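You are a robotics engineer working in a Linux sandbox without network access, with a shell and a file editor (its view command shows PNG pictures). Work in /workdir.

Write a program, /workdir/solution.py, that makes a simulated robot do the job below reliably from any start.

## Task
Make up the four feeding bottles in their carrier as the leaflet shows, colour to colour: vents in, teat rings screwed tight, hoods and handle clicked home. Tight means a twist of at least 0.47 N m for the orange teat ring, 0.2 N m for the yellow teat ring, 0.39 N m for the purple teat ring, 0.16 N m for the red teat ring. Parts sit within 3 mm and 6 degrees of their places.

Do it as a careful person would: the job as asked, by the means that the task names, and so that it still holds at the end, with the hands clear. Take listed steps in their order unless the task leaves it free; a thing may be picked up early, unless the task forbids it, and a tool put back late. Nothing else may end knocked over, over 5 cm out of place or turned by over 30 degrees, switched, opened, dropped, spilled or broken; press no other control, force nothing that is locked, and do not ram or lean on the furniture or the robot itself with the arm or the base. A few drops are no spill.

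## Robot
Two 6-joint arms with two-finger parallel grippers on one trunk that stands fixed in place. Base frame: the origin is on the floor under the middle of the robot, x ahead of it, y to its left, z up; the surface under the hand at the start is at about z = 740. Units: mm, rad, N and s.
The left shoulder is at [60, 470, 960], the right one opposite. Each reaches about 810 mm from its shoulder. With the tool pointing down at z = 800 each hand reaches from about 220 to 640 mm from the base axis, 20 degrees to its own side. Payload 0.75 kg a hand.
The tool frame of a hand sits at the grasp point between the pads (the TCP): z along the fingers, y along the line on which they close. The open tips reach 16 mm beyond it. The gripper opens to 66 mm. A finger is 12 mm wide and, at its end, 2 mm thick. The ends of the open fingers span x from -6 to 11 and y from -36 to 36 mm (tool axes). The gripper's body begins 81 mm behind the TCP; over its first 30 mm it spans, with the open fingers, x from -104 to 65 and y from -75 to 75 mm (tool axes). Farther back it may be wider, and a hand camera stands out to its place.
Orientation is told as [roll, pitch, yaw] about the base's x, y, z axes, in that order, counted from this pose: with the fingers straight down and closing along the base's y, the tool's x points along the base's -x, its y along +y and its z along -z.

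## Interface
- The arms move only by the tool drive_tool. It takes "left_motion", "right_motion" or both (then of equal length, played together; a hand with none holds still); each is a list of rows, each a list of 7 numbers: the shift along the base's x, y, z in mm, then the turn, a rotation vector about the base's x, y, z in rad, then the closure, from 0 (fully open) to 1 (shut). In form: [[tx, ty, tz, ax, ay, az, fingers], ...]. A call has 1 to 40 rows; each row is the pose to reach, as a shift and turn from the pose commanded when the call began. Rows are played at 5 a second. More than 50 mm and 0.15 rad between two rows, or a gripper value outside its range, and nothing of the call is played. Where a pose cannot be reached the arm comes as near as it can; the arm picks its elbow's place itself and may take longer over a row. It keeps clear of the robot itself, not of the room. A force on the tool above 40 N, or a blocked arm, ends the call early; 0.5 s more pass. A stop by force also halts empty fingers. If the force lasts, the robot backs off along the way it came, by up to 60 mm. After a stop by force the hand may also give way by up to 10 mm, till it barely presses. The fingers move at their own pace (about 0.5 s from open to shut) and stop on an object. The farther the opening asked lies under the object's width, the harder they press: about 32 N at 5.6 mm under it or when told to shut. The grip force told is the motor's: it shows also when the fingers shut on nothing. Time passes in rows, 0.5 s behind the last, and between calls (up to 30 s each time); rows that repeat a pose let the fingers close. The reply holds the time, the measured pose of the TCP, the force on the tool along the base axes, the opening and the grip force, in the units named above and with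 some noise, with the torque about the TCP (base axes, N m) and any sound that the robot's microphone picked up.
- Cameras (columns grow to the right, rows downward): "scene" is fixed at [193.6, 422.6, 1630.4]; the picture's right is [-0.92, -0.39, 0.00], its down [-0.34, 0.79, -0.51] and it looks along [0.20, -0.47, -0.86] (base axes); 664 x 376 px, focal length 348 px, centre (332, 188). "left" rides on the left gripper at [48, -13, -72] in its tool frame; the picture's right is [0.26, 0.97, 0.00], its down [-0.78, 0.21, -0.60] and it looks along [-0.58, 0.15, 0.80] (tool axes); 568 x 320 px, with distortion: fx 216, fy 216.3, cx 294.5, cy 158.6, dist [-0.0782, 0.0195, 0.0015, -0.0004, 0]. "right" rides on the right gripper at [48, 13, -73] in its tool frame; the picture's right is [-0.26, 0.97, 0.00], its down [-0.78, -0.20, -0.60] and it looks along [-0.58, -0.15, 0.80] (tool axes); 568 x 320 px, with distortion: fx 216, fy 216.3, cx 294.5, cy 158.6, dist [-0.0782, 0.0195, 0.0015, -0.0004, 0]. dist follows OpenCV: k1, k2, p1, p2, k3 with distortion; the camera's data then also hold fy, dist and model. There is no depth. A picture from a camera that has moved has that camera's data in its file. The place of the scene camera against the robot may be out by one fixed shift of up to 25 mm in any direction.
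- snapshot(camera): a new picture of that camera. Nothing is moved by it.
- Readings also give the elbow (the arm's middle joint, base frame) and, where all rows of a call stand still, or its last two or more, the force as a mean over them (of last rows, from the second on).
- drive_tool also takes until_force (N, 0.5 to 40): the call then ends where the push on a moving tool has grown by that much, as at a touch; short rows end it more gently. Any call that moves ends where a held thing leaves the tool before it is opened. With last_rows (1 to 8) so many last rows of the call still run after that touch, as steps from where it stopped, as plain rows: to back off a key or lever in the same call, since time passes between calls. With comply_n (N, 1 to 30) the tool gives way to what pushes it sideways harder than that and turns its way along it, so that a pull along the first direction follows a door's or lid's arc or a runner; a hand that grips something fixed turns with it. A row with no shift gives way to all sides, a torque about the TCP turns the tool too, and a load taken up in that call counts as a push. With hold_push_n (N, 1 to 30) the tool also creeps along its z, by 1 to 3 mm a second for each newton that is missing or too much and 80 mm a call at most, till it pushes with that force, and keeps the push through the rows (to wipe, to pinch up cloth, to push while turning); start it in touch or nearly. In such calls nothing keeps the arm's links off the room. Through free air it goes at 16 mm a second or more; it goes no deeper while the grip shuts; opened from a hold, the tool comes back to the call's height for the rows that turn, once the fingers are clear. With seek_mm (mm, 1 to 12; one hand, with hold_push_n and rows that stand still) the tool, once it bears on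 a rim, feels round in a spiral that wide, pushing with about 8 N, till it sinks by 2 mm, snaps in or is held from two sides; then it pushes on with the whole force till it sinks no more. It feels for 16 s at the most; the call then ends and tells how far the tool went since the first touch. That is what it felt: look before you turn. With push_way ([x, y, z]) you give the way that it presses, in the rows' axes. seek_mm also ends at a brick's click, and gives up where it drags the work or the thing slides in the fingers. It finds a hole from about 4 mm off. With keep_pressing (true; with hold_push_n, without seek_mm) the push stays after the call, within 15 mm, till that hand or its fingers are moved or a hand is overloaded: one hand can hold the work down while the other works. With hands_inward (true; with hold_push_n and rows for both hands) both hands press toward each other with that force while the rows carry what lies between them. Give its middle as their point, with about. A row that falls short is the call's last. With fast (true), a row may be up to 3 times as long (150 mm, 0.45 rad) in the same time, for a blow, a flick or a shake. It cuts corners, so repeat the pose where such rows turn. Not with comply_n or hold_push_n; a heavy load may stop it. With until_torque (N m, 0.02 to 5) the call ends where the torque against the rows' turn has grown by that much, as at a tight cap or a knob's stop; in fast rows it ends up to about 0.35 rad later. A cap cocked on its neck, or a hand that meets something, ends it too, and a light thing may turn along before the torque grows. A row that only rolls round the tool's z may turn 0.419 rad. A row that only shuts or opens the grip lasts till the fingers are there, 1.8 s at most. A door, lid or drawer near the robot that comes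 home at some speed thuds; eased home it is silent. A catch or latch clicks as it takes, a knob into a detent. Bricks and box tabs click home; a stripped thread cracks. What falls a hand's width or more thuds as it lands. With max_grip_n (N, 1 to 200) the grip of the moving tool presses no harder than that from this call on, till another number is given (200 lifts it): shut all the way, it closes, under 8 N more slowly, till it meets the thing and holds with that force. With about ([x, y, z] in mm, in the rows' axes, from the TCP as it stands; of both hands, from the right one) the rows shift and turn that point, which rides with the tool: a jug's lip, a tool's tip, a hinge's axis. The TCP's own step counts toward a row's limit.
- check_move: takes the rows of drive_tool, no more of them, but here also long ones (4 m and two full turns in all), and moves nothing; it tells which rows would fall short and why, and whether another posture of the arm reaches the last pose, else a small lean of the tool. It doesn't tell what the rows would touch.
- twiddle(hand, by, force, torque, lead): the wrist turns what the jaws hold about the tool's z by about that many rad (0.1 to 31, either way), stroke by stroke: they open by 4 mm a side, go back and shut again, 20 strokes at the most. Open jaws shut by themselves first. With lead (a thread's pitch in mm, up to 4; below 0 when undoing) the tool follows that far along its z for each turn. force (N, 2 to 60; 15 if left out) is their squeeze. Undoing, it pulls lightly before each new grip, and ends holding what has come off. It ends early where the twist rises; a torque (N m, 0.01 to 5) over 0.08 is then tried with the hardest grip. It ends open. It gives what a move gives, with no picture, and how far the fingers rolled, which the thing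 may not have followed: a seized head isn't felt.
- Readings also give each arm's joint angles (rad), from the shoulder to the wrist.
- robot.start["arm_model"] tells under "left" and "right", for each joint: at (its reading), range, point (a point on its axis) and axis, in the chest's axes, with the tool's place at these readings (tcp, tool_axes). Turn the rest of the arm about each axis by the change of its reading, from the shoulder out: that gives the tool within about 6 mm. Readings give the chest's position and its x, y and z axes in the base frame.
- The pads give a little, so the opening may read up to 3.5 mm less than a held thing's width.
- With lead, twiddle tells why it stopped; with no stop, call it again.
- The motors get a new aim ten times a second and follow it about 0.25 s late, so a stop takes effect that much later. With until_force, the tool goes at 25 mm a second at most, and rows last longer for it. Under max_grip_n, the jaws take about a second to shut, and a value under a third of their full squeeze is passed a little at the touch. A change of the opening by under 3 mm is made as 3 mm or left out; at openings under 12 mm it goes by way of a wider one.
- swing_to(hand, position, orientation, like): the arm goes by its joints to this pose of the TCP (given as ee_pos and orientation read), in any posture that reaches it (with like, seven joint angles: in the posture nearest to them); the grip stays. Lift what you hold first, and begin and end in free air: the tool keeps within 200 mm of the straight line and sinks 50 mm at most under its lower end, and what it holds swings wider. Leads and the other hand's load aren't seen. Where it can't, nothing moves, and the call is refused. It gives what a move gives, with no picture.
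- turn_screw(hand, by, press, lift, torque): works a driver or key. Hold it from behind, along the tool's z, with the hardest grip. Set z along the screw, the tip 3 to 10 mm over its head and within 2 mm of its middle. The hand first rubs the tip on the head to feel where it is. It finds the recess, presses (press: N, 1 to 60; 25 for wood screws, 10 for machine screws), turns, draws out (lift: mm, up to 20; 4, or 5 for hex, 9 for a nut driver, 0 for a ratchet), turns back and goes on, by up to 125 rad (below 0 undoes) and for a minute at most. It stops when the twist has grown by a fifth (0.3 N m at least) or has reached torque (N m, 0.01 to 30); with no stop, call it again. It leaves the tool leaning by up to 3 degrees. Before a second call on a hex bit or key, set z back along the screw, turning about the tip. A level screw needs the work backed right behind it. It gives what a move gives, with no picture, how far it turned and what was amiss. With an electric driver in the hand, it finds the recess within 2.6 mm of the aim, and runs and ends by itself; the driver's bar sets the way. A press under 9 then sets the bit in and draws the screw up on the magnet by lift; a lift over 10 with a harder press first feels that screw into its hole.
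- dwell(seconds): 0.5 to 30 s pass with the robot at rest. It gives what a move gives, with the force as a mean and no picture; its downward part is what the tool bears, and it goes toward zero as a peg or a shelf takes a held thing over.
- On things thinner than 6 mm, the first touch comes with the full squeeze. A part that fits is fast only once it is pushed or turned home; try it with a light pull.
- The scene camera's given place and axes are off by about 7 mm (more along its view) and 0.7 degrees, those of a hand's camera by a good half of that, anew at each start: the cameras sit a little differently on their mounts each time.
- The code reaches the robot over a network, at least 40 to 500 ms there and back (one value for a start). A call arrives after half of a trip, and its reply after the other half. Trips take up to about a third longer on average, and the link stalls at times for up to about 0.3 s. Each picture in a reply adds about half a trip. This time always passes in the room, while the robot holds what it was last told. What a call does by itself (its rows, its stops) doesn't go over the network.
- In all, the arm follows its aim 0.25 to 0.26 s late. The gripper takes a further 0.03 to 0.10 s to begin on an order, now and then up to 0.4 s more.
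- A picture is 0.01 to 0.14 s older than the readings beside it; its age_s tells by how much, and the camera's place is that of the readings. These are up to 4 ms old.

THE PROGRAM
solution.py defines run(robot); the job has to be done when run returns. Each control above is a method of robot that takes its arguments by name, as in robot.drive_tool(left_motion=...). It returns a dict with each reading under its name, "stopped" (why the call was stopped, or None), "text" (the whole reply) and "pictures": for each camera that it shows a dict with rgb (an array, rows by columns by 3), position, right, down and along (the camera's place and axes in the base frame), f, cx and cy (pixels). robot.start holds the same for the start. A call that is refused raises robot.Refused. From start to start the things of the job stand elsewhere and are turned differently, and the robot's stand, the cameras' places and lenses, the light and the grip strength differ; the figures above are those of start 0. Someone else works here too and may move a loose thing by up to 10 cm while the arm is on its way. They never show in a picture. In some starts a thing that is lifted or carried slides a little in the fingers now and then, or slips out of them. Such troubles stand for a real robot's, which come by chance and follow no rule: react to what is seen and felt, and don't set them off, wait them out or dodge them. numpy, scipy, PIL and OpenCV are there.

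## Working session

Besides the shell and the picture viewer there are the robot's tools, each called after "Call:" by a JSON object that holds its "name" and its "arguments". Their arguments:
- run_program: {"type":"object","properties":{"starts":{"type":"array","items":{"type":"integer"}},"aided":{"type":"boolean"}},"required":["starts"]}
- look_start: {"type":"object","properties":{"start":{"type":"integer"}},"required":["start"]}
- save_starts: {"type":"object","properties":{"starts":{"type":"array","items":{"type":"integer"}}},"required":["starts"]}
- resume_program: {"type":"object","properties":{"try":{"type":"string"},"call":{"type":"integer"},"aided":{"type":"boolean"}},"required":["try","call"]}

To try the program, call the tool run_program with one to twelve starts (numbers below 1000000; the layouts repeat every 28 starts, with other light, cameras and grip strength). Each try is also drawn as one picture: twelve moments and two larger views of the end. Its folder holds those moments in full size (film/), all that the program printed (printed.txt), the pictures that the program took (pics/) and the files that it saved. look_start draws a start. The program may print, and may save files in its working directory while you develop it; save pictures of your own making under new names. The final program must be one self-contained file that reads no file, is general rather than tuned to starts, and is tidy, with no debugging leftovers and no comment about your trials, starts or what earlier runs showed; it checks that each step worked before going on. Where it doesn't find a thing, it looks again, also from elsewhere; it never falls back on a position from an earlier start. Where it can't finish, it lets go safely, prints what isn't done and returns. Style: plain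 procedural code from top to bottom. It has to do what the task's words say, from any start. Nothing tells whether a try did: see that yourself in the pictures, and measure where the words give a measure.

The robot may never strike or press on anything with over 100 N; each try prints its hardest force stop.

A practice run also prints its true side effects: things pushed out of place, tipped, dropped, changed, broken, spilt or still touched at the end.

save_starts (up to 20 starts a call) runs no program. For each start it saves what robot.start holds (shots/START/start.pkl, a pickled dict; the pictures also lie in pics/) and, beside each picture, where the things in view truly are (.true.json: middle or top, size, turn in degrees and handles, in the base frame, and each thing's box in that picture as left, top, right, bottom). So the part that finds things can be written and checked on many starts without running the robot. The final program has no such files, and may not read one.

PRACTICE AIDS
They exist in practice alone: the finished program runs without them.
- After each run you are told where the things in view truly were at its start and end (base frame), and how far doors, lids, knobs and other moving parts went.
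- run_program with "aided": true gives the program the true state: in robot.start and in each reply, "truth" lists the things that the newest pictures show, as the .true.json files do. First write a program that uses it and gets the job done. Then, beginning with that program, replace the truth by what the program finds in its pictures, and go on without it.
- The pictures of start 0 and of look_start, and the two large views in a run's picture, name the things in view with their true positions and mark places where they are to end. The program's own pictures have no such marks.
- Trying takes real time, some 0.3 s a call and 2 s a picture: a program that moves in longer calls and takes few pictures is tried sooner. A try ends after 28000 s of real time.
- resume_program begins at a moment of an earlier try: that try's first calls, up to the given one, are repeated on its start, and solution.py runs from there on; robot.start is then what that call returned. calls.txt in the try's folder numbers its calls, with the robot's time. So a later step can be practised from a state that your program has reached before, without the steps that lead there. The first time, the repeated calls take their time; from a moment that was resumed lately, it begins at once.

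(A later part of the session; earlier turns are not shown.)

View /workdir/v/a.png

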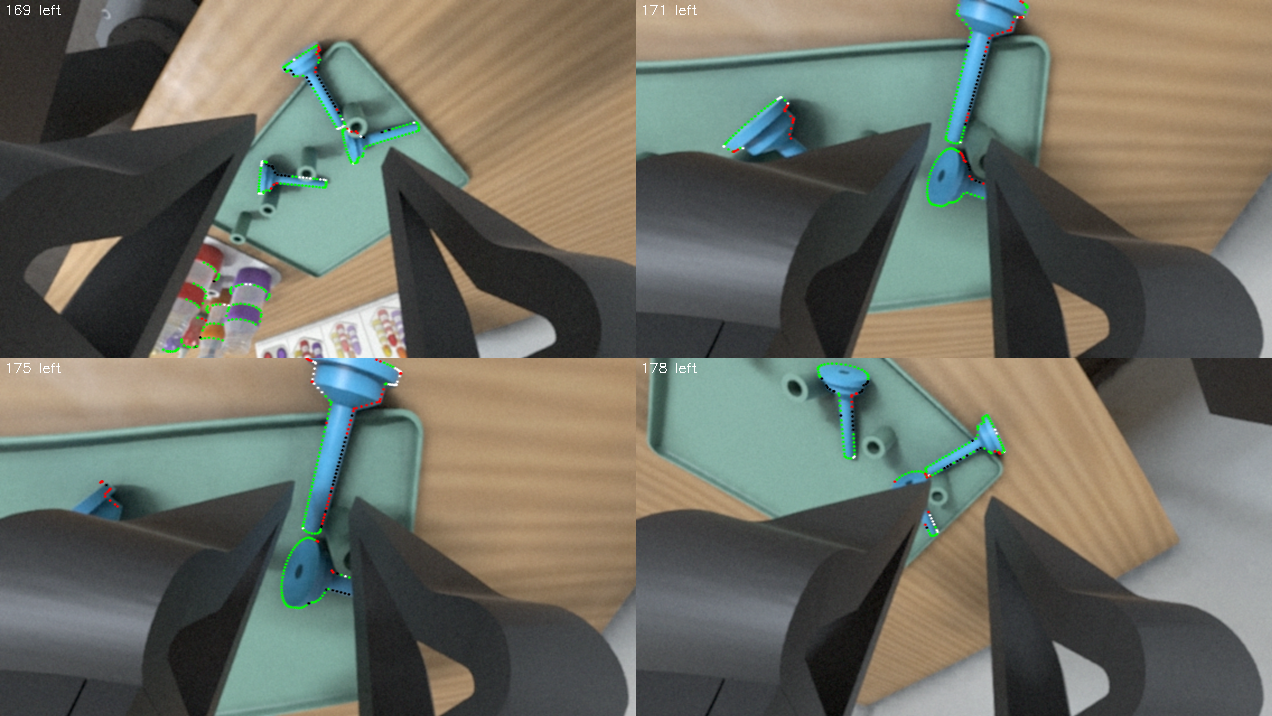

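View /workdir/v/b.png

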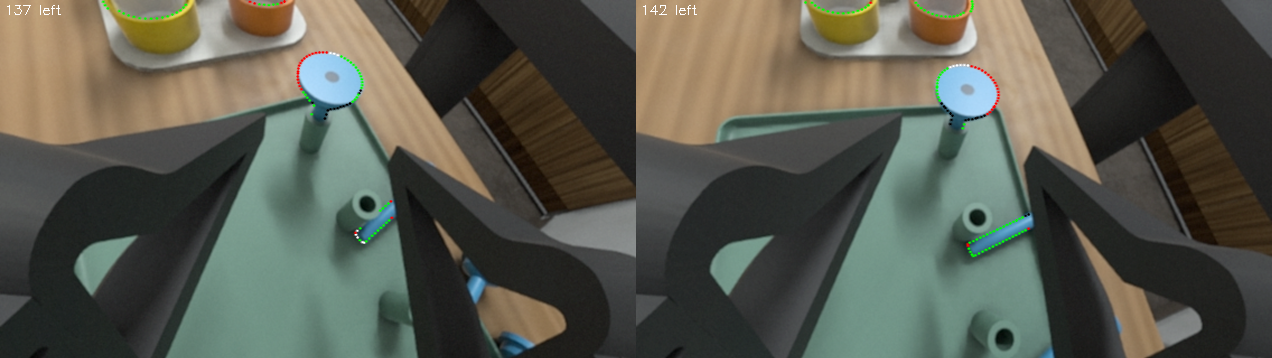

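```bash
cd /workdir/dev; ls; cat mk.sh; wc -l p*.py; cat p1_base.py p2_things.py
```

```text
cal_006_start25.pkl
cal_006_start26.pkl
cal_006_start3.pkl
cal_b006_start25.pkl
cal_b006_start26.pkl
cal_b006_start3.pkl
dbg.py
dry.py
dryall.sh
dv.py
ed.py
eng.py
fit0.py
kin.py
lg.sh
lk.py
lk2.py
mk.sh
mon.sh
mont.py
p1_base.py
p2_things.py
p3_vision.py
p4_find.py
p5_plan.py
p6_motion.py
p7_survey.py
p8_carry.py
p9_ring.py
p9_z.py
t1.py
t10.py
t10_0.pkl
t10_1.pkl
t11.py
t12.py
t13.py
t14.py
t15.py
t16.py
t17.py
t18.py
t19.py
t2.py
t20.py
t21.py
t22.py
t23.py
t24.py
t25.py
t26.py
t27.py
t28.py
t29.py
t3.pkl
t3.py
t30.py
t31.py
t32.py
t33.py
t34.py
t35.py
t36.py
t37.py
t38.py
t39.py
t4.py
t40.py
t41.py
t42.py
t43.py
t44.py
t45.py
t46.py
t47.py
t48.py
t49.py
t5.py
t6.py
t7.py
t8.py
t9.pkl
t9.py
tail.py
vox.npy
x1.py
x10.py
x11.py
x12.py
x13.py
x14.py
x2.py
x20.py
x21.py
x3.py
x4.py
x5.py
x6.py
x7.py
x8.py
x9.py
xlib.py
#!/bin/bash
# mk.sh [extra files]: builds solution.py
cd /workdir; cat dev/p[0-9]_*.py "$@" > solution.py; python3 -m py_compile solution.py
  209 p1_base.py
  166 p2_things.py
  396 p3_vision.py
  176 p4_find.py
  235 p5_plan.py
  195 p6_motion.py
   95 p7_survey.py
  328 p8_carry.py
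  225 p9_ring.py
  123 p9_z.py
 2148 total
"""Make up four feeding bottles in their carrier: bottles, vents, teat rings, hoods, handle.

The hand cameras fit the known shapes of the parts; one filter holds the poses of all parts together with the
errors of both arms. Lengths are in mm; in six-vectors (shift, turn) the turn is in hundredths of a radian.
"""
import os
os.environ["OPENBLAS_NUM_THREADS"] = "1"
from itertools import product
import cv2
import numpy as np
from scipy.ndimage import map_coordinates
from scipy.sparse.csgraph import dijkstra
from scipy.spatial.transform import Rotation

HANDS = ('left', 'right')
OTHER = {'left': 'right', 'right': 'left'}
JOINTS = [0, 1, 3, 4, 5, 6]
CRAD = 0.01
TABLE, TRAY = 740.0, 744.0
OPEN = 66.0
UP = np.array([0.0, 0.0, 1.0])
DOWN_TOOL = np.diag([-1.0, 1.0, -1.0])

S = {}


# ---------------------------------------------------------------- poses

def rot(v):
    return cv2.Rodrigues(np.array(v, float))[0]


def rotvec(R):
    return Rotation.from_matrix(R).as_rotvec()


def plane_turn(a, i, j):
    R = np.zeros(np.shape(a) + (3, 3))
    R[..., i, i] = R[..., j, j] = np.cos(a)
    R[..., j, i] = np.sin(a)
    R[..., i, j] = -R[..., j, i]
    R[..., 3 - i - j, 3 - i - j] = 1
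    return R


def rot_y(a):
    return plane_turn(a, 2, 0)


def rot_z(a):
    return plane_turn(a, 0, 1)


def frame(p=(0, 0, 0), R=np.eye(3)):
    T = np.zeros(np.broadcast_shapes(np.shape(p)[:-1], R.shape[:-2]) + (4, 4))
    T[..., :3, :3], T[..., :3, 3], T[..., 3, 3] = R, p, 1
    return T


def inverse(T):
    return frame(-T[:3, 3] @ T[:3, :3], T[:3, :3].T)


def apply(T, X):
    return np.asarray(X, float) @ T[:3, :3].T + T[:3, 3]


def nudged(T, d):
    return frame(T[:3, 3] + d[:3], rot(d[3:] * CRAD) @ T[:3, :3])


def shifted(T, d):
    return frame(T[..., :3, 3] + d, T[..., :3, :3])


def twist(A, B):
    """The shift and turn that lead from pose A to pose B."""
    return np.r_[B[:3, 3] - A[:3, 3], rotvec(B[:3, :3] @ A[:3, :3].T) / CRAD]


def lever(r):
    """Carries a twist over to a point that lies r away."""
    M = np.eye(6)
    M[:3, 3:] = CRAD * np.array([[0, r[2], -r[1]], [-r[2], 0, r[0]], [r[1], -r[0], 0]])
    return M


def norm(v):
    return float(np.linalg.norm(v))


def unit(v):
    return np.asarray(v, float) / (norm(v) + 1e-12)


def heading(a):
    return np.array([np.cos(a), np.sin(a), 0.0])


def wrap(a):
    return (a + np.pi) % (2 * np.pi) - np.pi


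def angle(a, b):
    return float(np.arccos(np.clip(unit(a) @ unit(b), -1, 1)))


def swing(a, b):
    """The smallest rotation that turns direction a into b."""
    axis = np.cross(a, b)
    return rot(unit(axis if norm(axis) > 1e-9 else np.cross(a, [0.6, 0.8, 0])) * angle(a, b))


def ramp(x, a, b):
    return np.clip((x - a) / (b - a), 0, 1)


# ---------------------------------------------------------------- arms

# Errors of an arm: joint zeros, its foot, the camera's mount, and what is left over near the present posture.
ARM_SIGMA = np.array([2, 2, 3, 6, 4, 6, 5, 5, 5, 1, 1, 0.5, 3.5, 3, 4.5, 0.4, 0.4, 0.4, 0.6, 0.6, 0.6, 0.25, 0.25, 0.25])
ARM_STATE = {'left': slice(0, 24), 'right': slice(24, 48)}


def read_pose(reply, hand):
    return frame(reply[hand + '_ee_pos'], Rotation.from_euler('xyz', reply[hand + '_orientation']).as_matrix() @ DOWN_TOOL)


def picture_pose(picture):
    u, _, vt = np.linalg.svd(np.array([picture['right'], picture['down'], picture['along']], float).T)
    return frame(picture['position'], u @ vt)


def make_arm(start, hand):
    model = start['arm_model'][hand]
    point, at = np.array(model['point']), model['at']
    upper = point[3] - point[1]
    return dict(shoulder=point[1] + start['chest position'], sign=np.sign(model['axis'][0][2]),
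                upper=norm(upper), fore=norm(point[5] - point[3]), tool=norm(model['tcp'] - point[5]),
                bend=angle(upper, UP) * np.sign(np.cross(UP, upper) @ model['axis'][1]) - at[1],
                limits=np.array(model['range'])[JOINTS], error=np.zeros(24), looked=None, closure=0.0, lag=np.zeros(6), mounted=0)


def links(hand, q):
    """The elbow, the wrist and the tool's axes at joint angles q."""
    arm = S[hand]
    q = np.moveaxis(q, -1, 0)
    turn = rot_z(arm['sign'] * q[0])
    forearm = turn @ rot_y(q[1] + q[2])
    elbow = arm['shoulder'] + arm['upper'] * (turn @ rot_y(q[1] + arm['bend']))[..., 2]
    R = forearm @ rot_z(arm['sign'] * q[3]) @ rot_y(q[4]) @ rot_z(arm['sign'] * q[5])
    return elbow, elbow + arm['fore'] * forearm[..., 2], R


def forward(hand, q):
    """The tool's pose that the robot reads at joint angles q."""
    _, wrist, R = links(hand, q)
    return frame(wrist + S[hand]['tool'] * R[..., 2], R)


def backward(hand, T, side):
    """The joint angles for a pose as it is read, the wrist bent to the side that this sign tells; stretched if too far."""
    arm = S[hand]
    x, y, z = np.moveaxis(T[..., :3, 3] - arm['tool'] * T[..., :3, 2] - arm['shoulder'], -1, 0)
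    u, f = arm['upper'], arm['fore']
    azimuth = np.arctan2(y, x)
    elbow = np.arccos(np.clip((x * x + y * y + z * z - u * u - f * f) / (2 * u * f), -1, 1))
    a = np.arctan2(np.hypot(x, y), z) - np.arctan2(f * np.sin(elbow), u + f * np.cos(elbow))
    M = rot_y(-a - elbow) @ rot_z(-azimuth) @ T[..., :3, :3]
    side = np.copysign(1, side)
    return np.stack([arm['sign'] * azimuth, a - arm['bend'], elbow + arm['bend'],
                     arm['sign'] * np.arctan2(side * M[..., 1, 2], side * M[..., 0, 2]),
                     side * np.arccos(np.clip(M[..., 2, 2], -1, 1)),
                     arm['sign'] * np.arctan2(side * M[..., 2, 1], -side * M[..., 2, 0])], -1)


def foot_error(hand, error):
    shoulder = frame(S[hand]['shoulder'])
    return nudged(shoulder, error[6:12]) @ inverse(shoulder)


def true_tool(hand, q, error=None):
    error = S[hand]['error'] if error is None else error
    return foot_error(hand, error) @ forward(hand, q + error[:6] * CRAD) @ nudged(np.eye(4), error[18:])


def true_camera(hand, q, error=None):
    error = S[hand]['error'] if error is None else error
    return true_tool(hand, q, error) @ nudged(S[hand]['mount'], error[12:18])


def joints_for(hand, T, side):
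    """The joint readings at which the tool truly has pose T."""
    error = S[hand]['error']
    plain = inverse(foot_error(hand, error)) @ T @ inverse(nudged(np.eye(4), error[18:]))
    return backward(hand, plain, side) - error[:6] * CRAD


def tool(hand):
    return true_tool(hand, S[hand]['q'])


def take_readings(reply):
    S['reply'] = reply
    for hand in HANDS:
        S[hand]['q'] = backward(hand, read_pose(reply, hand), reply[hand + '_joint angles'][JOINTS[4]])
        S[hand]['opening'] = reply[hand + '_opening']
    return reply


# ---------------------------------------------------------------- the things

COLOURS = ('red', 'orange', 'yellow', 'purple')
SHADES = COLOURS + ('blue', 'white', 'green', 'clear')
SOCKETS = {'yellow': (45, 45), 'orange': (-45, 45), 'purple': (-45, -45), 'red': (45, -45)}
ROW = (-99, -33, 33, 99)
ROWS = {'bottle': 50.5, 'ring': -62.0, 'hood': 22.0}
PEGS = {'left': [(-55, y) for y in ROW], 'right': [(82, 0)]}


def piece(profile, shades, sharp=None, place=None):
    """A body of revolution: (radius, height) corners, a shade for each side, and the corners that give clean edges."""
    profile = np.array(profile, float)
    shades = [shades] * (len(profile) - 1) if isinstance(shades, str) else shades
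    return dict(profile=profile, shades=np.array([SHADES.index(s) for s in shades]),
                sharp=range(len(profile)) if sharp is None else sharp, place=np.eye(4) if place is None else place)


def shape(kind, colour):
    if kind == 'socket':
        return [piece([(29.5, 5), (29.7, 30), (31.4, 36), (27.3, 36), (25.8, 30), (25.6, 5)], colour, [2, 3])]
    if kind == 'carrier':
        sockets = [dict(shape('socket', c)[0], place=frame((*xy, 0))) for c, xy in SOCKETS.items()]
        return sockets + [piece([(10, 4), (10, 36), (5.5, 36), (5.5, 10)], 'white', [])]
    if kind == 'bottle':
        return [piece([(0, 0), (25, 0), (25, 60.5), (24.6, 82.2), (18, 97), (18, 112), (0, 112)],
                      ['clear', 'clear', colour, 'clear', 'clear', 'clear'], [2, 3])]
    if kind == 'vent':
        return [piece([(0, 0), (4.6, 0), (4.65, 58.5), (13.45, 63.6), (13.5, 70.6), (17.45, 70.6), (17.7, 74.5), (0, 74.5)], 'blue')]
    if kind == 'ring':
        return [piece([(0, 0), (24.15, 0), (23.8, 12.2), (20.8, 12.4), (20.6, 18.4), (19.9, 19.2), (15, 21.5)], colour, [1, 2, 4, 5]),
                piece([(16, 20), (15, 32), (7, 41), (7, 54), (0, 57)], 'clear', [])]
    if kind == 'hood':
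        return [piece([(0, 0), (22.95, 0), (22.8, 20), (22.4, 25.6), (19.6, 38.4), (17.7, 42.7), (14.2, 46), (7.8, 47.7), (0, 48.1)], colour)]
    if kind == 'tray':
        return [piece([(8.5, 0), (8.5, 36), (0, 36)], 'green', [], frame((*xy, 0))) for xy in PEGS[colour]]
    return [piece([(0, -36), (6, -36), (8, -33), (8, 33), (6, 36), (0, 36)], 'blue', place=frame((0, 0, 187), swing(UP, (0, 1, 0)))),
            piece([(0, 0), (5, 0), (5, 36), (10, 36), (10, 41), (7.2, 46), (7.2, 180)], 'white', [5, 6])]


def cylinder(r, a, b):
    """A row of: middle, axis, radius, half length, rounding."""
    a, b = (np.array(p if np.ndim(p) else (0, 0, p), float) for p in (a, b))
    return np.r_[(a + b) / 2, unit(b - a), r, norm(b - a) / 2, 0]


def bulk(kind, colour):
    """The room that a thing takes up."""
    if kind == 'carrier':
        parts = [(31.5, (*xy, 0), (*xy, 36)) for xy in SOCKETS.values()] + [(10, 0, 36), (105, 0, 5)]
    elif kind == 'tray':
        corners = [(108, 138, 6), (-108, 138, 6), (-108, -138, 6), (108, -138, 6)]
        parts = [(9, (*xy, 0), (*xy, 36)) for xy in PEGS[colour]] + [(4, corners[k - 1], corners[k]) for k in range(4)]
    else:
        parts = {'bottle': [(25, 0, 85), (22.5, 85, 92), (19.5, 92, 112)], 'vent': [(5, 0, 60), (14, 60, 71), (18, 71, 74.5)],
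                 'ring': [(23.8, 0, 14), (21, 14, 22), (16, 22, 36), (8, 36, 57)], 'hood': [(23, 0, 30), (21, 30, 42), (16, 42, 48)],
                 'handle': [(7.5, 0, 181), (10, 36, 42), (8.5, (0, -36, 187), (0, 36, 187))]}[kind]
    return np.array([cylinder(*part) for part in parts])


def standing(xy, yaw=0.0):
    """How unsure the pose of a thing that stands on something is."""
    return np.array([xy, xy, 0.3, 0.3, 0.3, yaw])


def add_thing(kind, colour, pose, sigma):
    n = len(S['P'])
    free = [k for k in range(48, n + 1, 6) if all(t['state'].start != k for t in S['things'])][0]
    S['P'] = np.pad(S['P'], (0, 6 * (free == n)))
    thing = dict(kind=kind, colour=colour, state=slice(free, free + 6), pieces=shape(kind, colour), bulk=bulk(kind, colour),
                 name=colour + ' ' + kind if colour else kind, support=0.0, shown=False, lost=False, home=False, misses=0,
                 turned=0.0, resisted=False)
    S['things'].append(thing)
    put(thing, None, pose, sigma)
    return thing


def drop_thing(thing):
    S['things'] = [t for t in S['things'] if t is not thing]


def things(kind, colour=None):
    return [t for t in S['things'] if t['kind'] == kind and colour in (None, t['colour'])]


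def the(kind, colour=None):
    return next(iter(things(kind, colour)), None)


def among(thing, some):
    return any(thing is t for t in some)


def riders(on):
    return [t for t in S['things'] if t['on'] is on or (on in HANDS and t['on'] == on)]


def family(thing):
    return [thing] + [t for rider in riders(thing) for t in family(rider)]


def held_by(hand):
    return next(iter(riders(hand)), None)


def base_pose(on):
    return np.eye(4) if on is None else tool(on) if on in HANDS else where(on)


def where(thing):
    return base_pose(thing['on']) @ thing['pose']


def floor_under(X):
    """The height of the table or the tray under points."""
    on_tray = [(np.abs(apply(inverse(where(tray)), X)[..., :2]) < (112, 142)).all(-1) for tray in things('tray')]
    return np.where(np.any(on_tray, 0), TRAY, TABLE) if on_tray else TRAY


def put(thing, on, pose, sigma):
    """From now on the thing is at this pose and rides on a hand, on another thing or on nothing."""
    thing['on'], thing['pose'] = on, inverse(base_pose(on)) @ pose
    S['P'][thing['state'], :] = 0
    S['P'][:, thing['state']] = 0
    loosen(thing, sigma)


def loosen(thing, sigma):
    """Adds doubt about a thing's pose; sigma is told along the axes of what it rides on."""
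    S['P'][thing['state'], thing['state']] += np.diag(np.square(sigma))


def arm_jacobian(pose_of, hand, q):
    error = S[hand]['error']
    T = pose_of(hand, q, error)
    J = np.zeros((6, len(S['P'])))
    for k, step in enumerate(np.eye(24) * 1e-3):
        D = pose_of(hand, q, error + step)
        W = D[:3, :3] @ T[:3, :3].T
        J[:, ARM_STATE[hand].start + k] = np.r_[D[:3, 3] - T[:3, 3], np.array([W[2, 1], W[0, 2], W[1, 0]]) / CRAD] / 1e-3
    return J


def thing_jacobian(thing):
    on = thing['on']
    base = base_pose(on)
    if on is None:
        J = np.zeros((6, len(S['P'])))
    else:
        J = arm_jacobian(true_tool, on, S[on]['q']) if on in HANDS else thing_jacobian(on)
        J = lever(base[:3, :3] @ thing['pose'][:3, 3]) @ J
    J[:, thing['state']] = np.kron(np.eye(2), base[:3, :3])
    return J


def save_state():
    return {h: S[h]['error'].copy() for h in HANDS}, [t['pose'] for t in S['things']]


def set_state(saved, change):
    for hand in HANDS:
        S[hand]['error'] = saved[0][hand] + change[ARM_STATE[hand]]
    for thing, pose in zip(S['things'], saved[1]):
        thing['pose'] = nudged(pose, change[thing['state']])
```

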